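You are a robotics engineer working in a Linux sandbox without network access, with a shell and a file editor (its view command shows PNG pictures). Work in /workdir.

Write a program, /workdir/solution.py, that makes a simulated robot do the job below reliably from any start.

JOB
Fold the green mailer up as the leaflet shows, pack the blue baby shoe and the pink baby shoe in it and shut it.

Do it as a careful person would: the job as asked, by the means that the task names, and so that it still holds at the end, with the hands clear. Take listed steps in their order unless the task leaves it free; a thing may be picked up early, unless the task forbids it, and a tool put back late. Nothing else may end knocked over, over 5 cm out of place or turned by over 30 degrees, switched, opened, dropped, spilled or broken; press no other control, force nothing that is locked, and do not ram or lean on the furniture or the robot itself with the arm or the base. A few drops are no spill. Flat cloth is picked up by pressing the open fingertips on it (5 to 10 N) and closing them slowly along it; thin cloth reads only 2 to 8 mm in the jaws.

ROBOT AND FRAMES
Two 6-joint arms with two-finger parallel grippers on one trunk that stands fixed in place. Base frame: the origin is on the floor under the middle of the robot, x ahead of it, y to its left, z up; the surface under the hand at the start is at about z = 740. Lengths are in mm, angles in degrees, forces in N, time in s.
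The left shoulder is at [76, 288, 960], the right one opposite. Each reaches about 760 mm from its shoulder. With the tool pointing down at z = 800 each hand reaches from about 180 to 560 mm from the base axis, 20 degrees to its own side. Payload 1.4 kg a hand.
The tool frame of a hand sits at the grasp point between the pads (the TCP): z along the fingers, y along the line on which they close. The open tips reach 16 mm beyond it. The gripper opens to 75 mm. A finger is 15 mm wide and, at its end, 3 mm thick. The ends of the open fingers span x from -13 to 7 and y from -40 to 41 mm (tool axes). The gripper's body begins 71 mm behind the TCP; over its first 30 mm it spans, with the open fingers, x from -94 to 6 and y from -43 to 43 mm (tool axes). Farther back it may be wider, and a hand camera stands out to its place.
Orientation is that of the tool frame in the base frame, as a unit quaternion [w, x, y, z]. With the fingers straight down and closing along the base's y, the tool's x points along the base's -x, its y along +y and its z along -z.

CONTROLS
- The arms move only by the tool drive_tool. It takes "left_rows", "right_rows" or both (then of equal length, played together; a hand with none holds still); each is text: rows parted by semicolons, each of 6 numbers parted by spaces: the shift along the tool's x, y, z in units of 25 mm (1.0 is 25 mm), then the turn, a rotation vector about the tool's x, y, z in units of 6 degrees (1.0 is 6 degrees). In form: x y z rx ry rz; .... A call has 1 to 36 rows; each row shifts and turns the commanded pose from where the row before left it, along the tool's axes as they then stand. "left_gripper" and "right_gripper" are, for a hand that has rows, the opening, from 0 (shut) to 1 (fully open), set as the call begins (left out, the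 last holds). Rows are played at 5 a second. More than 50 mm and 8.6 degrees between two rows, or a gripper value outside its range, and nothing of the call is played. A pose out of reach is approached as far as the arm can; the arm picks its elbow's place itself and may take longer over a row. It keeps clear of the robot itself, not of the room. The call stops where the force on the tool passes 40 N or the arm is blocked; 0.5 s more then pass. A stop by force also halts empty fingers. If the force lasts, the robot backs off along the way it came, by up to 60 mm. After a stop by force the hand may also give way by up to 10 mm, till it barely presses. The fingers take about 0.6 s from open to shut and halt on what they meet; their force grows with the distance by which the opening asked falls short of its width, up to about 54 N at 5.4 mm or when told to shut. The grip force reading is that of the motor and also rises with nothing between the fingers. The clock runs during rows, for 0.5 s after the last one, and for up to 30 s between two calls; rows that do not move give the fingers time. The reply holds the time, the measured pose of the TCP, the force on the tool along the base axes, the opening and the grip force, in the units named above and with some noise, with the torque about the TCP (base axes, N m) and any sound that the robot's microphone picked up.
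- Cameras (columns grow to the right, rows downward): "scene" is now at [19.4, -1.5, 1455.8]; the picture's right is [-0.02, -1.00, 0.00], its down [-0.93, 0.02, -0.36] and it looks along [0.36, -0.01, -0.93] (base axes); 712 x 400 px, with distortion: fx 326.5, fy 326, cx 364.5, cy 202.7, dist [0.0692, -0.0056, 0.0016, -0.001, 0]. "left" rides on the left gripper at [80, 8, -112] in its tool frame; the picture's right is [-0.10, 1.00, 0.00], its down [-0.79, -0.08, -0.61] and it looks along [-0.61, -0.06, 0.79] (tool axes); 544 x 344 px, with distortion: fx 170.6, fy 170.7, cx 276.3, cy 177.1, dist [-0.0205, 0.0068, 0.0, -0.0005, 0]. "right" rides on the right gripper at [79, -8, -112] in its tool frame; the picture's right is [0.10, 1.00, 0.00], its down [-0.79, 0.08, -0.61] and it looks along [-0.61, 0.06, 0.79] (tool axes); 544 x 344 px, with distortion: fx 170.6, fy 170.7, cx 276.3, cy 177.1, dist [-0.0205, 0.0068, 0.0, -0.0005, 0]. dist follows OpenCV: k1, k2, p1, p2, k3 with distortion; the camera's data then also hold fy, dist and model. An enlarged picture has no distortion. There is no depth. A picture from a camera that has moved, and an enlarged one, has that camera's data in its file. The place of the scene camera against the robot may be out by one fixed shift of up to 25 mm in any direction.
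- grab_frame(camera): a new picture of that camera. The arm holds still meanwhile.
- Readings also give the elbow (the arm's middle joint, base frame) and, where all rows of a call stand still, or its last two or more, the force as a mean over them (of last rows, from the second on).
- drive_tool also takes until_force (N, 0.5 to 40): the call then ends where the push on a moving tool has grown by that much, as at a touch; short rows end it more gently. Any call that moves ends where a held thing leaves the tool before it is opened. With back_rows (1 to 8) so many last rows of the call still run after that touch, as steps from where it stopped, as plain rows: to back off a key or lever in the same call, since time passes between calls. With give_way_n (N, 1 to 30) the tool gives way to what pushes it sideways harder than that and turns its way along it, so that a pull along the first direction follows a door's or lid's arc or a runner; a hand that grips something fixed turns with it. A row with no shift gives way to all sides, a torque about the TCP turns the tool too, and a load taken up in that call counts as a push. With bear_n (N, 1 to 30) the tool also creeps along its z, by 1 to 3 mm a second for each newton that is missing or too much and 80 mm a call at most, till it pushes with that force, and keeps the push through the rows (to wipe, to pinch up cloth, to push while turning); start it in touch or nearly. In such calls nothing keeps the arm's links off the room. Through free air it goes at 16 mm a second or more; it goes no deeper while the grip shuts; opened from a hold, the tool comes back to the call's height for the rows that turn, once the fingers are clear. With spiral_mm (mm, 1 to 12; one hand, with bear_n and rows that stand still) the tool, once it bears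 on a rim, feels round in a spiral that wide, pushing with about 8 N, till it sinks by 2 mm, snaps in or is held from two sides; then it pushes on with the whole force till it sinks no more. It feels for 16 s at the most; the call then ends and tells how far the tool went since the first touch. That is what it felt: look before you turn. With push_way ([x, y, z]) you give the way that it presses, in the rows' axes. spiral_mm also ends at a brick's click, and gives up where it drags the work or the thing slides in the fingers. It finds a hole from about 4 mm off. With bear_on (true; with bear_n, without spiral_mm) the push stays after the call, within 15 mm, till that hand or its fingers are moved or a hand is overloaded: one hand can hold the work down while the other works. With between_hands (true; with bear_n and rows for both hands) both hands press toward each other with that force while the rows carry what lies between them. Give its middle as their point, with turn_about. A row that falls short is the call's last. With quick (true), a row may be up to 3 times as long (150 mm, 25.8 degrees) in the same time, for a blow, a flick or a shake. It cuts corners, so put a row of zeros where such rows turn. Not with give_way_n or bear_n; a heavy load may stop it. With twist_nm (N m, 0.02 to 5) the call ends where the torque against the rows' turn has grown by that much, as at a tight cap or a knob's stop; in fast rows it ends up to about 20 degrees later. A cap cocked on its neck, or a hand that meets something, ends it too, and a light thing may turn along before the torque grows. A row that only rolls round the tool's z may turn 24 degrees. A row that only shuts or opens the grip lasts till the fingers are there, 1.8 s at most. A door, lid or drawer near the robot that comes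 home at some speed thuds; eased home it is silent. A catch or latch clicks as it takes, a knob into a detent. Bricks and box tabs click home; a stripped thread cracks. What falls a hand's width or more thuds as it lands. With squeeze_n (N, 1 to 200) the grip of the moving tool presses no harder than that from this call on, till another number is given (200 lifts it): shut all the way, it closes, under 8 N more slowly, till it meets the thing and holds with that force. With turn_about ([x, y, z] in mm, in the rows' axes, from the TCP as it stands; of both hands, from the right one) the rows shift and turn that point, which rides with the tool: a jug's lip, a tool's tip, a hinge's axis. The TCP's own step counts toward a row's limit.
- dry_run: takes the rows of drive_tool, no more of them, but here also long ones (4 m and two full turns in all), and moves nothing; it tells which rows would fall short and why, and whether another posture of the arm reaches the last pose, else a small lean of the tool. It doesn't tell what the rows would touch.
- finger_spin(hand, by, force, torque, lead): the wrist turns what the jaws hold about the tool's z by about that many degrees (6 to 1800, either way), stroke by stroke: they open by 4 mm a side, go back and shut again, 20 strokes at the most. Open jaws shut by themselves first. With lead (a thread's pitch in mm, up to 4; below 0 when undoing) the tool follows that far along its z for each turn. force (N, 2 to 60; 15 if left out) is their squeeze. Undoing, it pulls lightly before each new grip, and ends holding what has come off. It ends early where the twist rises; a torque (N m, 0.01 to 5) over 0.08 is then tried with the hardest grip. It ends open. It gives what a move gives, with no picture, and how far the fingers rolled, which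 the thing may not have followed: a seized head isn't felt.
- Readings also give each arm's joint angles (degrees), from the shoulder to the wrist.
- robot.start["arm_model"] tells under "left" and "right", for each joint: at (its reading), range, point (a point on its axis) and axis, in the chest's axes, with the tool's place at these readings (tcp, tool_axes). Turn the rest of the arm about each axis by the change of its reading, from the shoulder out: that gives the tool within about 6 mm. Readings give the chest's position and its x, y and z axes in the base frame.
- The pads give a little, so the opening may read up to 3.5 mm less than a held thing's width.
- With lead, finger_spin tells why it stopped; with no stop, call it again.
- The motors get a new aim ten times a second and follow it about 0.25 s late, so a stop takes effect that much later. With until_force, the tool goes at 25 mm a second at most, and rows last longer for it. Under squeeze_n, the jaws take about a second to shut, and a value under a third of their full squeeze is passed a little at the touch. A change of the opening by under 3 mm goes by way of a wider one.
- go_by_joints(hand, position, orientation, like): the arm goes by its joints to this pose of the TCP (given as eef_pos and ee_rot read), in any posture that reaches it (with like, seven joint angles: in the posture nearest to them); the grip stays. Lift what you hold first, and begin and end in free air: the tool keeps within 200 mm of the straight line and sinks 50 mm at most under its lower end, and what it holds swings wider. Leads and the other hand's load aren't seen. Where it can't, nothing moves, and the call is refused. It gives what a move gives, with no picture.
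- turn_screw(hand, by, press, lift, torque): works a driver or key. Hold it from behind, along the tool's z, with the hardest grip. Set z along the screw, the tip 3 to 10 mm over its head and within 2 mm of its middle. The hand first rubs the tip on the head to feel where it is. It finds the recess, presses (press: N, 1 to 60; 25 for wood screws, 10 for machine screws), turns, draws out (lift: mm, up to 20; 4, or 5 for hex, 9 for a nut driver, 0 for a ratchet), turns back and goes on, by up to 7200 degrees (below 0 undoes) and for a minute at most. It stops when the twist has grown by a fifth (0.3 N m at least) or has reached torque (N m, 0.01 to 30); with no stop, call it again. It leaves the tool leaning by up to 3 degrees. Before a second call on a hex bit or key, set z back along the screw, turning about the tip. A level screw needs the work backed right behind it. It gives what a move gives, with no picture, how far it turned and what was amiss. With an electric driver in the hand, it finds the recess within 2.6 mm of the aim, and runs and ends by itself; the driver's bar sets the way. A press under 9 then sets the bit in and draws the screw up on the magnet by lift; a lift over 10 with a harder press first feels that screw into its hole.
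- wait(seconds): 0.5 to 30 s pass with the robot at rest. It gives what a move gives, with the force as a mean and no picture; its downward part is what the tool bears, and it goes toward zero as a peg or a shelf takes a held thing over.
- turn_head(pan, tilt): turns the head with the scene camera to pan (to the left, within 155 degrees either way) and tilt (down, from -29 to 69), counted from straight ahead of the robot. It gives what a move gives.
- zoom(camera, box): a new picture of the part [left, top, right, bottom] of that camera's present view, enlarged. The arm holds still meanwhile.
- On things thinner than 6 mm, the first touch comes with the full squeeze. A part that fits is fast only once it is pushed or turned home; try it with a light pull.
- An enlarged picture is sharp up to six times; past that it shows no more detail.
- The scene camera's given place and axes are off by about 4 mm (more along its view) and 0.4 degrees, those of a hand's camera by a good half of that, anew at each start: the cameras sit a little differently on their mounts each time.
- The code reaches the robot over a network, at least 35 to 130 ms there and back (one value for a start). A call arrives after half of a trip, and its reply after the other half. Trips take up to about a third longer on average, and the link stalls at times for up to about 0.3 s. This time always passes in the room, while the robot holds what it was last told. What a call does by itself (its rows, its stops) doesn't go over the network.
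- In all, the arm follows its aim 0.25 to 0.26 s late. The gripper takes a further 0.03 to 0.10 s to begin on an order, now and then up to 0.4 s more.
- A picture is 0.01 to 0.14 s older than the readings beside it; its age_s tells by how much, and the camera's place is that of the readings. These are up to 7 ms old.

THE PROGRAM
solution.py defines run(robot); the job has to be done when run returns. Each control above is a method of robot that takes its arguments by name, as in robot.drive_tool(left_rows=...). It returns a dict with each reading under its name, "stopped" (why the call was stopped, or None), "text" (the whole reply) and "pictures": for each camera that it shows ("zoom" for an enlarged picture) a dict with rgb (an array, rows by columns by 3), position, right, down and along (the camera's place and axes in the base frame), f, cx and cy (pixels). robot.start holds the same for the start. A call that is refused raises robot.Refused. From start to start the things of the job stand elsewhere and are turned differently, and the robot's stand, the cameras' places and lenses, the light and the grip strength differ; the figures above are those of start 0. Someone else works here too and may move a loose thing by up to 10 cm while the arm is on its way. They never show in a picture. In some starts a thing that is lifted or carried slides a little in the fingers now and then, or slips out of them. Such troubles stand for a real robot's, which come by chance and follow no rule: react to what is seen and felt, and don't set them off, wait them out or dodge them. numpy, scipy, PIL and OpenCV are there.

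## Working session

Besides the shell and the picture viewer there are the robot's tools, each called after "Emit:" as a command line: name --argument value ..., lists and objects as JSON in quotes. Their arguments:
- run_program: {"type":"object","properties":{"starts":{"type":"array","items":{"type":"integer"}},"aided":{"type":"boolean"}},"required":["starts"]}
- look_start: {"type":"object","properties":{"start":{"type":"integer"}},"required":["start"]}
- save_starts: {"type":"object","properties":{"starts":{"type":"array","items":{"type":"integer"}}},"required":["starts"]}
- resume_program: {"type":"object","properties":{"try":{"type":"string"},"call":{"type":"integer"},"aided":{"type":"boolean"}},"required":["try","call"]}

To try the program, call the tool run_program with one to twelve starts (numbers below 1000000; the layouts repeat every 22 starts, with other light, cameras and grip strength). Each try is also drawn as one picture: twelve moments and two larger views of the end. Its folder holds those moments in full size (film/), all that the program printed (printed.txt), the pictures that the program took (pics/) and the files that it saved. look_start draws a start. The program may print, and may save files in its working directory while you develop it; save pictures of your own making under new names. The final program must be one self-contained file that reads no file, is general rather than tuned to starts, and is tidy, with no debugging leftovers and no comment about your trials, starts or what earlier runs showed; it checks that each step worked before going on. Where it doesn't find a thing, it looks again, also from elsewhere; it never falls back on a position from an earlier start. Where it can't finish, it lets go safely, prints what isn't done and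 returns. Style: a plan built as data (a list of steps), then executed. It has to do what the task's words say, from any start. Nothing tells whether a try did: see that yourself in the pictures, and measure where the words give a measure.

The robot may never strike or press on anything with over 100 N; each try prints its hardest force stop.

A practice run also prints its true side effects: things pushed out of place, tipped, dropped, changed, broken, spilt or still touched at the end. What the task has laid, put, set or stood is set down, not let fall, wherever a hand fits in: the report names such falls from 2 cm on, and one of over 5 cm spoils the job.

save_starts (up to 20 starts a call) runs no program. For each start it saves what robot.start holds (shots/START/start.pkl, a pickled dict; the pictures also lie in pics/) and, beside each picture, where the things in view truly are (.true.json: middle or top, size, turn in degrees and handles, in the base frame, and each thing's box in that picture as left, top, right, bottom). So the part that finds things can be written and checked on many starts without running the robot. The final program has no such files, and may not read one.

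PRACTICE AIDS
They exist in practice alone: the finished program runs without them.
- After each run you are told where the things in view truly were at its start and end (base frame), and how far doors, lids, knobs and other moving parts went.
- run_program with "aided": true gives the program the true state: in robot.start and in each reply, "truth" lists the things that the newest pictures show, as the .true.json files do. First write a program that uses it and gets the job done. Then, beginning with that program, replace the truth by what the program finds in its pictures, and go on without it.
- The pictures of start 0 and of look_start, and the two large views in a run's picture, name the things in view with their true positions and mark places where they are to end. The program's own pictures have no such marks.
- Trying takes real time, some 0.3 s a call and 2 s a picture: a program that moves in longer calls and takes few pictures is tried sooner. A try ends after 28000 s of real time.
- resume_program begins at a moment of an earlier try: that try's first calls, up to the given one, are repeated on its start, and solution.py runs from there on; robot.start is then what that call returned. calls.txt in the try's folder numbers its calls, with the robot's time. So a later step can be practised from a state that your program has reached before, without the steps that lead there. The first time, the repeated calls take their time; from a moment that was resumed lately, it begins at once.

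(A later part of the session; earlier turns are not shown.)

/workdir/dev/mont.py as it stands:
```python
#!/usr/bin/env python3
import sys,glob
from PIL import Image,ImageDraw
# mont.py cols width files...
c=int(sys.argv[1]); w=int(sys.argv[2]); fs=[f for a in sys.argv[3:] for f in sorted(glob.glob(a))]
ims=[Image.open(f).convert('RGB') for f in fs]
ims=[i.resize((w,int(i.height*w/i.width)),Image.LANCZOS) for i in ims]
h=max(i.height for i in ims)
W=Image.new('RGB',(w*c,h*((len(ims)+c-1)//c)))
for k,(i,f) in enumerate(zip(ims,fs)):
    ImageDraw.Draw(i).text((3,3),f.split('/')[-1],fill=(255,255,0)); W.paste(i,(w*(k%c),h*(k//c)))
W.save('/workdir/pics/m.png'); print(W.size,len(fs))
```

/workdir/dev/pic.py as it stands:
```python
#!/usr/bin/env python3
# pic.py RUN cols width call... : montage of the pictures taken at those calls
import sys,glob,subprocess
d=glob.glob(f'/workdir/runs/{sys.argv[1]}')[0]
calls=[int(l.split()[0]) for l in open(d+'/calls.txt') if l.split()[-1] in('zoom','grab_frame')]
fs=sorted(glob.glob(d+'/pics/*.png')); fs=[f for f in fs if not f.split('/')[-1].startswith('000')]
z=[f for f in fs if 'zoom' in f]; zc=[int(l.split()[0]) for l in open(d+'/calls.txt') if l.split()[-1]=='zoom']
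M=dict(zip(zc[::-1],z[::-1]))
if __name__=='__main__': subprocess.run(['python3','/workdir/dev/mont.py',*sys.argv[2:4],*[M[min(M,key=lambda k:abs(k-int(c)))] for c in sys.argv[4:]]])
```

View /workdir/pics/m.png

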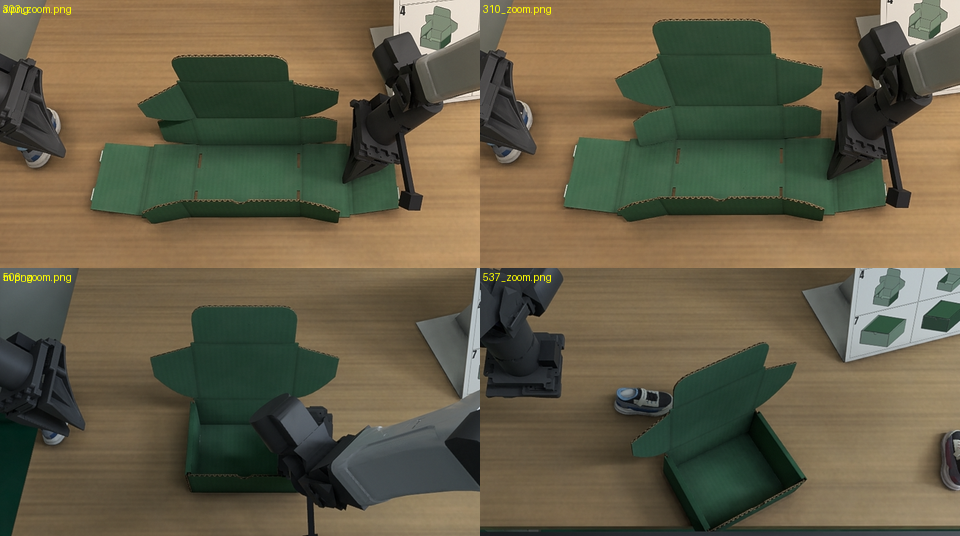

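```bash
cd /workdir; f(){ sed -E 's/q\[[^]]*\]//g' | tr -s ' ' | cut -c1-$1; }; awk '$1>=448 && $1<=461' runs/080_start14/trace.txt | sed -E 's/\| l [^|]*\|/|/' | f 170; awk '$1>=452 && $1<=470' runs/080_start14/calls.txt | tr '\n' ';' | cut -c1-500; python3 dev/pic.py 080_start14 3 320 452 459 462
```

```text
448 1015.6 roll_side>seat | r [84.8 -13. 47. ] e[0.9 1.5 -1.7] F[1.5 -3.9 11.3] w9 
450 1017.5 let_go>grip | r [84.8 -13. 47. ] e[0.9 1.5 -1.6] F[1.8 -3.2 10.1] w9 
451 1020.6 withdraw | r [84.8 -13. 47. ] e[0.9 1.5 -1.6] F[2. -2.1 8.9] w9 
453 1041.6 withdraw>let_go | r [81.9 -14.8 49. ] e[1.1 3.5 -0.2] F[-0.2 0.6 -2.3] w9 
454 1043.3 let_go>grip | r [81.9 -14.8 49. ] e[0. 4.7 0.7] F[0.4 0.1 -1.8] w31 
455 1046.4 park>withdraw | r [230. -20. 125.] e[3.5 11.1 -2.1] F[0. -1. -0.2] w31 
456 1048.4 seek_shoe>park | r [447.5 -115.4 210. ] e[-7. 5.2 2.1] F[1.2 1.1 0.4] w31 
460 1050.2 pick_up>park | r [447.5 -115.4 210. ] e[-4. 3.3 2.4] F[1.2 2.8 0.1] w31 
461 1053.0 pack>pick_up | r [447.5 -115.4 210. ] e[-4. 3.2 2.4] F[0.9 1.8 0.7] w31 
452 1020.6 s zoom;453 1041.6 s drive_tool;454 1043.3 s drive_tool;455 1046.4 s drive_tool;456 1048.4 s drive_tool;457 1048.5 s grab_frame;458 1048.6 s zoom;459 1049.0 s zoom;460 1050.2 s drive_tool;461 1053.0 s drive_tool;462 1053.1 s zoom;463 1054.8 s drive_tool;464 1055.8 s drive_tool;465 1058.0 s drive_tool;466 1058.9 s drive_tool;467 1063.1 s drive_tool;468 1064.1 s drive_tool;469 1068.1 s drive_tool;470 1072.4 s drive_tool;
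(960, 203) 3
```

View /workdir/pics/m.png

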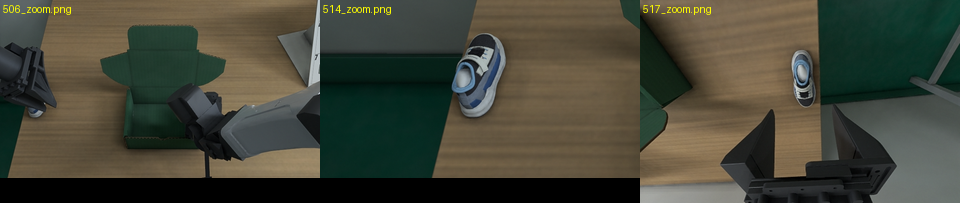

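```bash
cd /workdir; ls runs/080_start14/pics | awk -F_ '$1>=505 && $1<=516' | grep png | tr '\n' ' '; ls runs/080_start14/film | tail -3 | tr '\n' ' '; awk '$1>=453 && $1<=456' runs/080_start14/trace.txt | sed -E 's/\| r .*//; s/q\[[^]]*\]//g' | tr -s ' ' | cut -c1-110; python3 dev/mont.py 2 480 'runs/080_start14/pics/513_scene.png' 'runs/080_start14/film/10_*.png'
```

```text
506_zoom.png 512_scene.png 513_zoom.png 514_zoom.png 09_844s.png 10_1042s.png 11_1139s.png 453 1041.6 withdraw>let_go | l [232.8 -25.1 125. ] e[2.8 1.7 1.3] F[-0.3 -0.8 0.1] w32 
454 1043.3 let_go>grip | l [232.8 -25.1 125. ] e[2.8 1.7 1.3] F[0.1 -0.7 0.1] w32 
455 1046.4 park>withdraw | l [232.8 -25.1 125. ] e[2.7 1.6 1.3] F[-0.5 -0.5 0.3] w32 
456 1048.4 seek_shoe>park | l [432.5 -119.6 210. ] e[-3.7 5.3 -1.3] F[1.3 1.8 1.3] w32 
(960, 300) 1
```

View /workdir/pics/m.png

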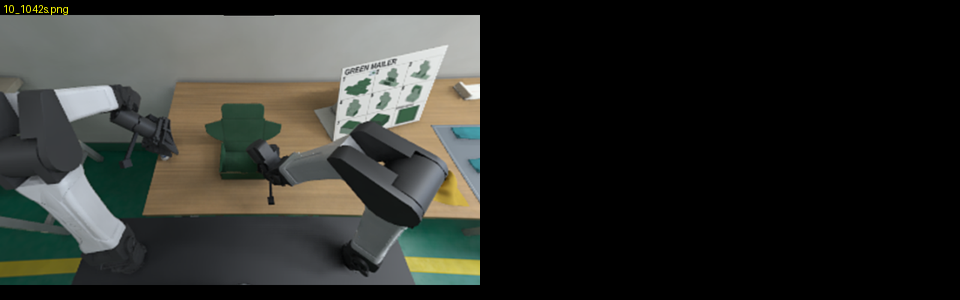

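```bash
cd /workdir/dev; wc -l p*.py; cat p6.py
```

```text
    82 p0.py
   138 p1.py
   115 p1_old.py
   272 p2.py
   249 p2_old.py
   186 p3.py
   141 p3_old.py
    75 p4.py
   197 p5.py
    62 p5_old.py
   594 p6.py
   113 p7.py
     9 pic.py
  2233 total


# ---------------------------------------------------------------- the work
# Paths are given as for the right hand; the left hand does them mirrored.

def ray(out, deg):
    return cos(deg) * out + sin(deg) * Z


def leaning(outward, toward_robot):
    """Tool axes of a hand that leans to its own side and toward the robot, its jaws closing along u."""
    return turn(V, outward) @ turn(U, toward_robot) @ tool(0, 180, -90)


def forking(toward_robot):
    """Tool axes of a hand that leans toward the robot, its jaws closing in the plane in which the lid swings."""
    return turn(U, toward_robot) @ turn(V, 21) @ tool(0, 90, 0)


def finger(axes, opening, side):
    """The tip of the open finger that stands on a given side."""
    return SHUT_TIP + (opening / 2 + 1) * np.sign(axes[:, 1] @ side) * V


def astride(angle, opening=FULL_OPENING):
    """The pose in which the inner of the open fingers holds a side's inner part at an angle over its upright wall."""
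    axes = leaning(np.interp(angle, (180, 207), (16, 0)), 38)
    pushing = vec(85, 22, 74) + np.interp(angle, (100, 180, 230), (53, 58, 55)) * ray(U, angle)
    pushing += np.interp(angle, (180, 230), (4, 2)) * ray(U, angle - 90)
    return Way(pushing + opening / 2 * axes[:, 1] * np.sign(axes[0, 1]), axes)


def on_panel(panel, u, v, off, folds):
    """The point that lies `off` before the inner face of a panel at its point u, v."""
    rot, shift = Mailer(0, 0, 0, folds).placements[panel]
    return rot @ vec(u, v, CARD / 2 + off) + shift - TABLE_Z * Z


BESIDE = Way(vec(230, -20, 125), tool(35, 180, -90))
BLANK_VIEWS = [Way(vec(*at), axes) for at, axes in (
    ((120, 0, 150), tool(0, 0, -90)), ((150, -20, 130), tool(35, 180, -90)), ((140, -30, 130), tool(58, 165, -100)),
    ((50, 70, 150), tool(22, 110, -90)), ((90, -10, 140), leaning(10, 33)), ((60, 0, 170), tool(15, 150, -150)),
    ((120, -80, 170), tool(6, -90, -50)), ((120, 0, 150), tool(10, 90, 0)), ((90, -10, 180), forking(40)))]

Pin = namedtuple("Pin", "at axes newtons brace above")
ON_FAR_SIDE = Pin((-110, 0, 0), tool(40, 180, -90), 24, (-2, 0, 0), 60)
ON_LID = Pin((0, 185, 0), tool(38, 125, -80), 24, (-2, 0, 0), 90)
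ON_BASE_REAR = Pin((-55, 50, 0), tool(45, 190, -60), 27, (0, -6, 0), 70)
ON_BASE = Pin((50, -20, 0), tool(38, 160, -20), 20, (0, 0, 0), 60)
ON_NEAR_SIDE = Pin((148, 0, 0), tool(32, 180, -90), 26, (0, 0, 0), 60)
IN_BOX = Pin((14, -12, 0), leaning(15, 22), 18, (0, 0, 0), 115)

Flap = namedtuple("Flap", "edge out length axes top push pace")
INNER_EDGE = Flap(vec(236.8, 0, 0), U, 73, tool(9, 180, -90), 60, 8, 8)
WING_EDGE = Flap(vec(139.5, 203, 0), U, 62.5, turn(V, 7) @ turn(Z, -8) @ tool(26, 90, -90), 55, 8, 8)
FRONT_EDGE = Flap(vec(60, -136, 0), -V, 72.3, tool(7, 90, 0), 70, 15, 15)

# For the back ear (1) and the front ear (-1), along the swing: the azimuths that the fingers and the camera point to.
EAR_STANCES = {1: ((155, 172, 150, 136, 114), (-115, -98, -112, -126, -112)),
               -1: ((178, 178, 160, 158, 168), (-92, -92, -106, -110, -110))}

SHOE_GRIP_HEIGHT = 18
SLOTS = [Way(vec(0, 27, CARD), turn(U, 10) @ tool(0, 0, 0)), Way(vec(0, -24, CARD), turn(U, -6) @ tool(0, 0, 0))]


class Job:
    """What the robot knows, and the things that it can do."""

    def __init__(self, robot):
        self.robot = robot
        self.hands, self.eyes = Hands(robot), Eyes(robot)
        self.holds = {}  # how each hand holds the mailer, if it does
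        self.shoes, self.packed = {}, {}
        self.mailer = self.room = self.route = None

    def look(self, doubts=None):
        self.mailer = self.hands.frame = measure(self.eyes.mailer_view(self.mailer), self.mailer, doubts or {})

    # ------------------------------------------------------------ coming and going

    def park(self, *arms):
        aims = {}
        for arm in arms or self.hands.both:
            if arm in self.holds:
                self.withdraw(arm)
            arm.work_with(SHUT_TIP)
            arm.bias = np.zeros(3)
            rest = Way(vec(270, -440 * arm.side, TABLE_Z + 210), tool(0, 0, 180))
            rise = max(TABLE_Z + 160 - arm.aim.at[2], 0) * (Z + 0.5 * (rest.at - arm.aim.at) * [1, 1, 0] / 250)
            aims[arm] = [arm.aim, Way(arm.aim.at + rise, arm.aim.axes), rest]
        self.hands.follow(aims, pace=40)

    def let_go(self, arm):
        """Lets go, and returns the point above the walls that the hand can draw out to."""
        hands = self.hands
        self.holds.pop(arm, None)
        if arm.aim.force.any():
            hands.move(arm, hands.aimed(arm) + 2 * Z)
        arm.work_with(SHUT_TIP)
        at = hands.aimed(arm)
        back = Z if arm.squeezing else hands.own(arm, arm.aim.at - arm.aim.axes[:, 2]) - at
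        if arm.squeezing:
            hands.grip(arm, min(arm.opening + 22, FULL_OPENING))
        return at + np.clip((115 - at[2]) / max(back[2], 0.1), 0, 180) * back

    def withdraw(self, arm):
        """Takes a hand to wait beside the mailer."""
        out = self.let_go(arm)
        if np.linalg.norm(out - BESIDE.at) > 15:
            self.hands.travel(arm, out, BESIDE)

    def take_hold(self, arm, hold):
        if self.holds.get(arm) is not hold:
            self.withdraw(arm)
            self.holds[arm] = hold
            hold[0](self, arm, *hold[1:])
            self.look()

    def clear_hands(self):
        """Sets down what a hand carries, lets go of the mailer and parks both arms."""
        for arm in sorted(self.hands.both, key=self.holds.__contains__):
            with suppress(Failed):
                if arm.load and arm.opening > 20:
                    at = self.hands.aimed(arm)
                    self.hands.move(arm, vec(*at[:2], 115), vec(max(at[0], 200), at[1], 115))
                    self.set_down(arm, TABLE_Z)
            arm.load = None
            with suppress(Failed):
                self.hands.travel(arm, self.let_go(arm))
            with suppress(Failed):
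                self.park(arm)

    def recover(self, doubts):
        self.clear_hands()
        with suppress(Failed):
            if doubts or self.mailer and any(self.mailer.folds.values()):
                self.look(doubts)
            else:
                self.mailer = self.eyes.find_blank()

    def pin(self, arm, pin):
        """Pins the card to the table with the shut fingertips, braced against a push that is to come."""
        at = vec(*pin.at)
        self.hands.travel(arm, Way(at + pin.above * Z, pin.axes), at + 16 * Z, opening=0)
        self.hands.press({arm: at + CARD * Z}, pin.newtons, vec(*pin.brace))

    def clamp(self, arm):
        """Takes the finished side wall between the fingers."""
        hands, at = self.hands, vec(84.6, -12, 47)
        hands.travel(arm, Way(vec(170, -10, 115), leaning(0, 45)), at + 50 * Z, opening=34)
        hands.settle(arm, within=1.5, tries=2)
        hands.move(arm, at, pace=15, rest=1)
        hands.settle(arm, within=1.5, tries=2)
        hands.grip(arm, 0, 7, newtons=15)
        hands.move(arm, Way(at, None, -8 * Z), rest=1)

    def back_up(self, arm):
        """Lays the shut fingers behind the back wall, so that the box cannot slide away from the robot."""
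        def behind(gap, u=-12):
            return on_panel("back", u, 88, -8.3 - gap, self.mailer.folds)

        axes = turn(Z, 3) @ turn(U, self.mailer.folds["back"] - 90) @ tool(62, 180, -90)
        self.hands.travel(arm, vec(180, 50, 115), Way(behind(25, 110) + 30 * Z, axes), behind(15), opening=0)
        self.hands.settle(arm, within=1.5, tries=2)
        self.hands.move(arm, behind(0), pace=5, rest=1)

    # ------------------------------------------------------------ getting ready

    def survey(self, _):
        self.robot.turn_head(pan=0, tilt=60)
        self.park()
        self.mailer = self.eyes.find_blank()

    def calibrate(self, arm):
        """Learns where the hand truly is from how its camera sees the blank."""
        blank, self.hands.frame = self.mailer, Mailer(*HOME, -90)
        sightings, errors = [], arm.errors
        for view in BLANK_VIEWS:
            self.hands.travel(arm, view, opening=FULL_OPENING, pace=40, rest=2)
            shot = self.eyes.hand_shot(arm)
            edges = blank_edges(from_hand(arm, shot, arm.angles, errors), blank)
            if len(edges.at) > 100:
                more = sightings + [Sighting(shot, arm.angles, edges)]
                better, misfits = arm_errors(arm, more, blank)
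                if max(misfits) < 3.5:
                    sightings, errors = more, better
        self.park(arm)
        self.mailer = self.eyes.find_blank()
        if len(sightings) < 5 or np.linalg.norm(self.mailer.origin - blank.origin) > 4:
            raise Failed(f"the {arm.name} camera's pictures of the blank do not agree")
        arm.allow_for(errors)

    def plan_room(self, _):
        """Chooses a place for the mailer, near enough for the left hand to get at the wing, and a route there."""
        picture, self.hands.frame = self.eyes.overview(), Mailer(*HOME, -90)
        self.shoes = self.eyes.find_shoes(picture)
        for colour in {"blue", "pink"} - set(self.shoes):
            self.seek_shoe(colour)
        self.room = Room(picture, self.mailer, self.shoes.values())
        home = HOME + np.mean([arm.offset(vec(320, -100 * arm.side, TABLE_Z))[:2] for arm in self.hands.both], 0)
        wing = self.hands.to_base(self.hands.left, Way(WING_EDGE.edge + vec(-55, 15, 62), WING_EDGE.axes), None)
        while home[0] > 355 and self.hands.left.margin(wing.at + vec(*home - HOME, 0), wing.axes) < 15:
            home[0] -= 4
        self.route = self.room.route(self.mailer, self.room.work_place(home), self.shoes.values())

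    def clear_way(self, _):
        """Sets aside each shoe that is in the way or too far off to be taken straight from above."""
        needed = self.room.needed(self.route)
        for colour, shoe in list(self.shoes.items()):
            arm = self.nearer_arm(shoe)
            if needed[self.room.cells(shoe_axis(shoe))].min() < 28 or self.grasp(arm, shoe, leans=(0,)) is None:
                shoe = self.pick_up(arm, colour)
                others = [other for other in self.shoes.values() if other is not shoe]
                spot = self.room.free_spot(needed, shoe, others, arm.true_chain.points[0])
                self.set_aside(arm, shoe, spot)

    def slide_blank(self, _):
        """Slides the blank along its route, stroke by stroke, under the fingertips of both hands."""
        for goal, within in zip(self.route[1:], (25, 25, 9)):
            for _ in range(10):
                way = goal - pose_of(self.mailer)
                way[2] = wrap(way[2])
                if np.linalg.norm(way * (1.2, 0.6, 3.5)) < within:
                    break
                way /= np.ceil(np.abs(way / (130, 130, 36)).max())
                creep = 0.1 + 9 / np.linalg.norm(way * (1, 1, 3.5))
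                self.stroke(pose_of(self.mailer) + way * (1 + creep))
            else:
                raise Failed("the blank does not follow the fingers")
        self.hands.frame = self.mailer

    def stroke(self, goal):
        hands, start = self.hands, pose_of(self.mailer)
        blanks = [blank_at(pose) for pose in np.linspace(start, goal, 3 + int(abs(goal - start)[2] / 12))]
        grid = np.mgrid[-230:231:10, -130:321:10, 0:1].reshape(3, -1).T
        grid = grid[(panel_at(grid) >= 0) & (cdist(grid, RIMS.at[RIMS.crease < 0]).min(1) > 32)]
        tracks = np.array([blank.origin + grid @ blank.axes.T + CARD * Z for blank in blanks])
        hands.frame, paths = Mailer(*HOME, -90), {}
        for arm in hands.both:
            reach = np.linalg.norm((tracks - arm.true_chain.points[0])[..., :2], axis=2)
            awkward = np.max([reach - 420, 200 - reach, max(290, self.room.front + 25) - tracks[..., 0]], (0, 1)).clip(0)
            best = ((arm.side * tracks[..., 1]).max(0) + 5 * awkward).argmin()
            paths[arm] = [hands.own(arm, at) for at in tracks[:, best]]
        hands.move_together({arm: [Way(path[0] + vec(20, 0, 100), turn(U, 4) @ tool(4, 180, -90)), path[0] + 14 * Z]
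                             for arm, path in paths.items()}, dict.fromkeys(paths, 0))
        hands.press({arm: path[0] for arm, path in paths.items()}, 10)
        hands.move_together({arm: [Way(vec(*at[:2], hands.aimed(arm)[2]), None, arm.aim.force * Z + 5 * unit(at - before))
                                   for at, before in zip(path, [2 * path[0] - path[1]] + path)]
                             for arm, path in paths.items()}, pace=11)
        hands.move_together({arm: [path[-1] + 5 * Z, path[-1] + vec(20, 0, 100), BESIDE] for arm, path in paths.items()})
        self.mailer = blanks[-1]
        self.look()

    # ------------------------------------------------------------ folding the box

    def pry(self, arm, flap):
        """Works a fingertip under the edge of a flat flap and lifts it so far that its crease keeps it ajar."""
        hands, (edge, out, length, axes, top, push, pace) = self.hands, flap
        arm.work_with(finger(axes, 60, out))
        hands.travel(arm, Way(edge + 30 * out + 90 * Z, axes), edge + 12 * out + 30 * Z, opening=60)
        edge = edge + hands.touch(arm, edge + 9 * out) * Z
        hands.move(arm, edge + 9 * out + 2 * Z, edge + 6 * out + Z, pace=3)
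        down = 0
        for gap, inward, bearing in (5, 0, 5), (-2, 4, 5), (-2, 5, 4), (-2, 3 + push / 2, 14), *[(-2, push, 15)] * 2:
            down += 0.8 * (bearing - arm.force[2])
            hands.move(arm, Way(edge + gap * out, None, -inward * out - down * Z), pace=3, rest=1)
        crease = edge - length * out
        pushes = (0, 10, 20, 45), (push, max(push, 10), max(push, 10), 10)
        hands.move(arm, *[Way(crease + (length - 2) * ray(out, a), None, -np.interp(a, *pushes) * ray(out, a))
                          for a in steps(0, top, 0.6 * pace)], pace=pace)
        hands.move(arm, crease + (length + 3) * ray(out, top), crease + (length + 25) * ray(out, top))

    def lift_back(self, arm):
        """Slips one finger under the wing and swings the lid and the back wall up."""
        def swing(angle):
            return Way(vec(114 - min(0.3 * angle, 6), 63.7, 0) + 146 * ray(V, angle), turn(-axes[:, 2], angle / 2) @ axes)

        hands, axes = self.hands, tool(62, 152, -118)
        arm.work_with(finger(axes, FULL_OPENING, -Z))
        hands.travel(arm, Way(vec(170, 150, 120), axes), opening=FULL_OPENING)
        hands.move(arm, vec(155, 210, 25), pace=15, rest=2)
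        floor = hands.touch(arm, vec(152, 210, 2)) + 1
        hands.move(arm, vec(152, 210, floor), vec(114, 210, floor), pace=8, rest=1)
        hands.move(arm, *map(swing, steps(2, 95, 6)), pace=15, rest=1)
        hands.move(arm, *map(swing, steps(95, 45, 6)), swing(45).at - 70 * axes[:, 2], pace=15)
< truncated lines 301-338 >
...2, 65 * way, 15) + 44 * along + 5 * behind, tool(55, toward, camera),
                       -push * np.clip(angle / 30, 0, 1) * behind)

        hands, first = self.hands, min(self.mailer.folds[f"{arm.name} {'back' if way > 0 else 'front'} ear"], 10) - 28
        start = swing(first)
        outward = 0.75 * max(way, 0) * V - start.axes[:, 2]
        hands.travel(arm, *[Way(start.at + back * outward, start.axes) for back in (80, 40)], opening=0)
        hands.move(arm, *map(swing, steps(first, 152, 10)), pace=10, rest=1)
        hands.wait(10)
        hands.move(arm, *[swing(angle, 0) for angle in steps(145, 45, 12)], vec(185, 40 * way, 70), pace=10)

    def right_back(self, arm):
        def swing(angle):
            return vec(98, 63.7, 1.3) + 146 * ray(V, angle) + 14 * ray(V, angle - 90)

        first = min(self.mailer.folds["back"] - 10, 70)
        self.hands.travel(arm, vec(200, 0, 150), Way(swing(first) + 75 * U, tool(68, 160, -110)), opening=0)
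        self.hands.move(arm, *map(swing, steps(first, 95, 6)), pace=15, rest=2)
        self.hands.move(arm, swing(80), swing(80) + 80 * U, vec(200, 0, 150), pace=20)

    def right_front(self, arm):
        def swing(angle):
            return vec(30, -63.7, 1.3) + 58 * ray(-V, angle) + 6 * ray(-V, angle - 90)

        first = min(self.mailer.folds["front"] - 10, 70)
        self.hands.travel(arm, vec(180, 0, 160), Way(vec(130, -130, 130), tool(10, 90, 0)), swing(first) + vec(0, -15, 50),
                          swing(first) - 15 * V, opening=0)
        self.hands.move(arm, *map(swing, steps(first, 95, 6)), pace=8, rest=2)
        self.hands.move(arm, swing(70), swing(70) + 60 * Z, vec(180, -60, 130), pace=20)

    def lay_wing(self, arm):
        """Pushes the wing back in line with the lid, out of the way of the side that is to rise."""
        def swing(angle):
            return on_panel("right wing", 122, 200, 6, {**self.mailer.folds, "right wing": angle})

        first = self.mailer.folds[f"{arm.name} wing"] + 25
        self.hands.travel(arm, Way(vec(170, -20, 140), leaning(25, 38)), vec(swing(first)[0], -5, 140), swing(first), opening=0)
        self.hands.move(arm, *map(swing, steps(first, -10, 10)), Way(swing(-25), None, 3 * V), pace=10, rest=15)
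        self.hands.move(arm, swing(20), vec(170, 0, 140))

    def raise_side(self, arm):
        """Raises a side and swings its inner part over the ears, opening the jaws around it."""
        def rise(angle):
            low = max(0, 1 - angle / 60)
            at = vec(87.6, 22, 1.3 - 11 * low) + (134 + 12 * low) * ray(U, angle) + 4 * ray(U, angle - 90)
            return Way(at, leaning(25 - angle / 9, 38), -2 * low * ray(U, angle))

        hands = self.hands
        hands.travel(arm, Way(vec(260, 22, 90), leaning(25, 38)), vec(255, 22, 25), opening=0)
        floor = hands.touch(arm, vec(252, 22, 0)) + 2
        hands.move(arm, vec(252, 22, floor), vec(232, 22, floor), *map(rise, steps(8, 85, 7)), astride(100, 0), pace=12, rest=1)
        for angle, opening in ((120, 36), (145, 75)):
            hands.move(arm, astride(angle, opening), opening=opening, pace=8)
        hands.move(arm, *map(astride, steps(150, 180, 10)), pace=8, rest=1)

    def gather_side(self, arm):
        """Takes a side that has sprung half open between the jaws again."""
        over = astride(180)
        self.hands.travel(arm, Way(over.at + vec(70, 0, 55), over.axes), opening=FULL_OPENING)
        self.hands.move(arm, *[over.at + vec(u, 0, z) for u, z in ((52, 25), (45, 0), (20, 0), (0, 0))], pace=8, rest=1)

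    def roll_side(self, arm):
        """Rolls the inner part of a side down between the jaws and presses it home."""
        hands, helper, folds = self.hands, self.hands.other(arm), self.mailer.folds
        (self.gather_side if folds[f"{arm.name} top"] + folds[f"{arm.name} inner"] > 75 else self.raise_side)(arm)
        if self.holds[helper][0] is Job.pin:
            self.withdraw(helper)
            self.holds[helper] = NEAR_SIDE
            self.pin(helper, ON_NEAR_SIDE)
        hands.move(arm, *map(astride, steps(180, 205, 10)), pace=8, rest=1)
        for angle, opening in ((207, 60), (222, 45), (240, 38)):
            hands.grip(arm, opening, 3)
            hands.move(arm, astride(angle, opening), pace=4, rest=1)
        if not any(self.seat(arm, squeeze) for squeeze in (5, 7, 9)):
            hands.grip(arm, FULL_OPENING)
            hands.move(arm, *map(astride, (205, 180)), astride(180).at + vec(45, 0, 50), pace=10)
            self.mailer = self.mailer.changed(folds={f"{arm.name} top": 45})
            raise Failed(f"the {arm.name} inner wall does not click home")
        parts = "outer", "top", "inner", "front ear", "back ear"
        self.mailer = self.mailer.changed(folds={f"{arm.name} {part}": 90 for part in parts})

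    def seat(self, arm, squeeze):
        """Pinches the double wall and presses on its ridge with the gripper's body; tells whether the tabs clicked."""
        hands = self.hands
        hands.grip(arm, 0, 6)
        hands.grip(arm, 0, 4, squeeze)
        if arm.opening > 11:
            return False
        across, height, hands.heard = hands.where(arm)[0], 22, ""
        while "click" not in hands.heard and np.linalg.norm(arm.force) < 35 and height > -12:
            height -= 4 if arm.force[2] < 12 else 2
            hands.move(arm, vec(across, 23, height), pace=4, rest=1)
        hands.move(arm, vec(across, 23, 16), pace=4)
        return "click" in hands.heard

    # ------------------------------------------------------------ the shoes

    def nearer_arm(self, shoe):
        return self.hands.left if shoe.at[1] > self.mailer.y else self.hands.right

    def seek_shoe(self, colour):
        """Looks for a shoe with the scene camera, then with each hand's camera over its half of the table."""
        self.park()
        shoe = self.eyes.find_shoes(self.eyes.overview()).get(colour)
        for arm, y in product(self.hands.both, (400, 250)):
            if shoe is None:
                self.hands.follow({arm: [arm.aim, Way(vec(330, -y * arm.side, TABLE_Z + 230), tool(0, 0, 180))]}, rest=2)
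                shoe = self.shoe_under(arm, colour)
                self.park(arm)
        if shoe is None:
            raise Failed(f"the {colour} shoe is not in view")
        self.shoes[colour] = shoe

    def shoe_under(self, arm, colour, *guesses):
        picture = self.eyes.hand_view(arm)
        found = (fit_shoe(picture, spot) for spot in (*guesses, *shoe_spots(picture)))
        return next((shoe for shoe in found if shoe and shoe.colour == colour), None)

    def grasp(self, arm, shoe, leans=(0, 10, 18, 26)):
        """The tool axes for a grip across a shoe, as upright as the arm's reach allows."""
        outward = unit((shoe.at - arm.true_chain.points[0]) * [1, 1, 0])
        for lean in leans:
            options = [turn(np.cross(outward, Z), lean) @ grip_axes(-Z, way * turn(Z, shoe.heading) @ U) for way in (1, -1)]
            margins = [min(arm.margin(shoe.at + 12 * outward + height * Z, axes) for height in (10, 110)) for axes in options]
            if max(margins) > 5:
                return options[np.argmax(margins)]
        return None

    def pick_up(self, arm, colour):
        hands, shoe = self.hands, self.shoes[colour]
        self.park(arm)
        for _ in range(4):
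            axes = self.grasp(arm, shoe)
            if axes is None:
                raise Failed(f"the {colour} shoe is out of reach")
            hands.follow({arm: [arm.aim, Way(shoe.at + 110 * Z, axes)]}, {arm: FULL_OPENING}, rest=2)
            guess, shoe = shoe, self.shoe_under(arm, colour, shoe.at)
            if shoe is None:
                self.seek_shoe(colour)
                raise Failed(f"the {colour} shoe was not where it had been")
            self.shoes[colour] = shoe
            if np.linalg.norm(shoe.at - guess.at) < 12 and abs(sin(shoe.heading - guess.heading)) < 0.12:
                break
        for height, pace in ((70, 20), (SHOE_GRIP_HEIGHT, 8)):
            hands.follow({arm: [arm.aim, Way(shoe.at + height * Z, axes)]}, pace=pace, rest=1)
            if arm.force[2] > 12:
                raise Failed(f"the fingers came down on the {colour} shoe")
            hands.settle(arm, within=1.5, tries=2)
        hands.grip(arm, 0, 8, newtons=20)
        if arm.opening < 20:
            raise Failed(f"the fingers shut beside the {colour} shoe")
        arm.load = colour
        hands.follow({arm: [arm.aim, arm.aim._replace(at=arm.aim.at + 15 * Z)]}, pace=8)
        return shoe

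    def set_down(self, arm, floor):
        """Lowers the shoe until the floor bears it, and opens the jaws a little."""
        hands = self.hands
        for height in (6, 1, -2, -5):
            hands.follow({arm: [arm.aim, Way(vec(*arm.aim.at[:2], floor + SHOE_GRIP_HEIGHT + height), arm.aim.axes)]},
                         pace=6, rest=1)
            if arm.force[2] > 4:
                break
        arm.load = None
        hands.grip(arm, min(arm.opening + 9, FULL_OPENING))
        hands.follow({arm: [arm.aim, Way(arm.aim.at - 95 * arm.aim.axes[:, 2], arm.aim.axes)]}, pace=12)

    def set_aside(self, arm, shoe, spot):
        swings = [wrap(heading - shoe.heading) for heading in (0, 180)]
        at = vec(*spot[:2], arm.aim.at[2])
        swing = max(swings, key=lambda swing: min(arm.margin(at, turn(Z, swing) @ arm.aim.axes), 20) - abs(swing) / 10)
        self.hands.follow({arm: [arm.aim, Way(at, turn(Z, swing) @ arm.aim.axes)]}, pace=15)
        self.set_down(arm, TABLE_Z)
        self.shoes[shoe.colour] = shoe._replace(at=spot, heading=shoe.heading + swing)
        self.park(arm)

    def pack(self, _, colour):
        hands, slot = self.hands, SLOTS[len(self.packed)]
        self.seek_shoe(colour)
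        arm = self.nearer_arm(self.shoes[colour])
        self.pick_up(arm, colour)
        low, high = (SHOE_GRIP_HEIGHT + height for height in (15, 88))
        near = vec(175, slot.at[1], low)
        hands.travel(arm, Way((hands.aimed(arm) + near) / 2, tool(0, 0, -70)), Way(near, tool(0, 0, 0)), pace=15)
        hands.move(arm, Way(near + (high - low) * Z, slot.axes), slot.at - high * slot.axes[:, 2], pace=15, rest=1)
        hands.settle(arm, within=1.5, tries=2)
        hands.move(arm, slot.at - (SHOE_GRIP_HEIGHT + 14) * slot.axes[:, 2], pace=8, rest=1)
        self.set_down(arm, TABLE_Z + CARD)
        hands.move(arm, vec(200, -10, 130))
        self.look()
        picture = self.eyes.mailer_view(self.mailer)
        along = self.mailer.origin + (slot.at + 40 * Z + np.outer(np.arange(-30, 31, 5), U)) @ self.mailer.axes.T
        if is_shoe(picture.sample(picture.tint, picture.project(along))).mean() < 0.4:
            raise Failed(f"the {colour} shoe does not show in the box")
        self.packed[colour] = slot

    # ------------------------------------------------------------ the lid

    def fold_wing(self, arm):
        def swing(angle, push=3.5):
            def point(off):
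                return on_panel("right wing", 113, 174, off, {**self.mailer.folds, "right wing": angle})
            at = point(-5 - 8 * np.clip(1 - angle / 50, 0, 1))
            return Way(at, tool(65, 165, -15), push * np.clip(angle / 15, 0, 1) * (point(1) - point(0)))

        hands, first = self.hands, min(self.mailer.folds[f"{arm.name} wing"], 0) - 15
        start = swing(first)
        hands.travel(arm, Way(vec(195, 30, 125), start.axes), start.at + vec(60, 8, 15), start, opening=0)
        hands.move(arm, *map(swing, steps(first, 160, 10)), pace=10, rest=1)
        hands.wait(10)
        hands.move(arm, *[swing(angle, 0) for angle in steps(160, 75, 10)], pace=8)
        hands.move(arm, vec(150, 10, 125), vec(190, -20, 130))

    def fold_tuck(self, arm):
        """Takes the tuck between the fingers and rolls it forward; it has to stay springy to hold the lid."""
        def roll(angle, lean, depth=12):
            at = on_panel("tuck", 15, 259 + depth, 0, {**self.mailer.folds, "tuck": angle})
            return Way(at, forking(lean), 1.5 * min(1, angle / 30) * V)

        hands, start = self.hands, roll(0, 25, 30)
        hands.travel(arm, Way(vec(150, -20, 230), start.axes), start.at - 65 * start.axes[:, 2], opening=60)
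        hands.settle(arm, within=2, tries=2)
        hands.move(arm, start, pace=12)
        hands.move(arm, roll(10, 30, 14), opening=26, pace=8)
        hands.grip(arm, 14)
        hands.move(arm, *[roll(angle, angle + 10) for angle in steps(20, 76, 8)], roll(91, 86), pace=8, rest=1)
        hands.grip(arm, 5)
        hands.wait(10)
        hands.grip(arm, FULL_OPENING)
        away = roll(60, 65, 25)
        hands.move(arm, Way(away.at, away.axes), away.at + 70 * ray(-V, 35), vec(150, -50, 250))
        self.withdraw(hands.other(arm))

    def shut_lid(self, arm):
        """Forks the corner of lid and tuck, swings it down, steers the tuck behind the front wall and presses the lid."""
        def point(panel, v, off, lid, tuck=0):
            back = self.mailer.folds["back"]
            return on_panel(panel, 0, v, off, {"back": back, "lid": lid + 90 - back, "tuck": tuck})

        def toward_hinge(lid):
            return 3 * (point("lid", 0, 0, lid) - point("lid", 1, 0, lid))

        def on_tuck(lid, tuck, lean, off=-2, push=1):
            return Way(point("tuck", 301, off, lid, tuck), forking(lean), push * toward_hinge(lid))

        def on_corner(lid, tuck):
            lean = lid + tuck / 2 - 90
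            return Way(point("lid", 259, 0, lid) + 30 * ray(V, lean - 90), forking(lean), toward_hinge(lid))

        def move(path, backing, pace=5):
            hands.move_together({arm: path, helper: [Way(hands.aimed(helper), None, -backing * V)]}, pace=pace, rest=1)

        hands, helper, folds = self.hands, self.hands.other(arm), self.mailer.folds
        lid, tuck = folds["back"] + folds["lid"] - 90, folds["tuck"]
        arm.work_with(finger(forking(30), 48, -V))
        hands.travel(arm, Way(vec(120, -40, 270), forking(35)), on_tuck(lid, tuck, 35, -25, 0), opening=48)
        hands.settle(arm, within=2, tries=2)
        move([on_tuck(lid, tuck, 35, push=0), on_tuck(lid + 3, tuck + 15, 35), on_tuck(lid + 8, 90, 35)], 0)
        move([on_tuck(20, 93, 27), on_tuck(32, 95, 19), on_tuck(45, 100, 9)], 2)
        arm.work_with(SHUT_TIP)
        move([on_corner(45, 104)], 2)
        hands.grip(arm, 43, 4)
        for lid, tuck in ((53, 116), (60, 116), (66, 112)):
            move([on_corner(lid, tuck)], 3)
        hands.grip(arm, 60, 4)
        arm.work_with(finger(forking(30), 60, V))
        for lid, lean in ((72, 14), (82, -2), (93, -12)):
            move([Way(point("lid", 217, -3, lid), forking(lean), -4 * Z)], 1, pace=4)
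        hands.wait(10)
        hands.move(helper, hands.aimed(helper) + 20 * V)
        hands.move(arm, hands.aimed(arm) + 10 * Z, hands.aimed(arm) + 60 * Z, pace=10)
        self.mailer = self.mailer.changed(folds={"tuck": 90})
```

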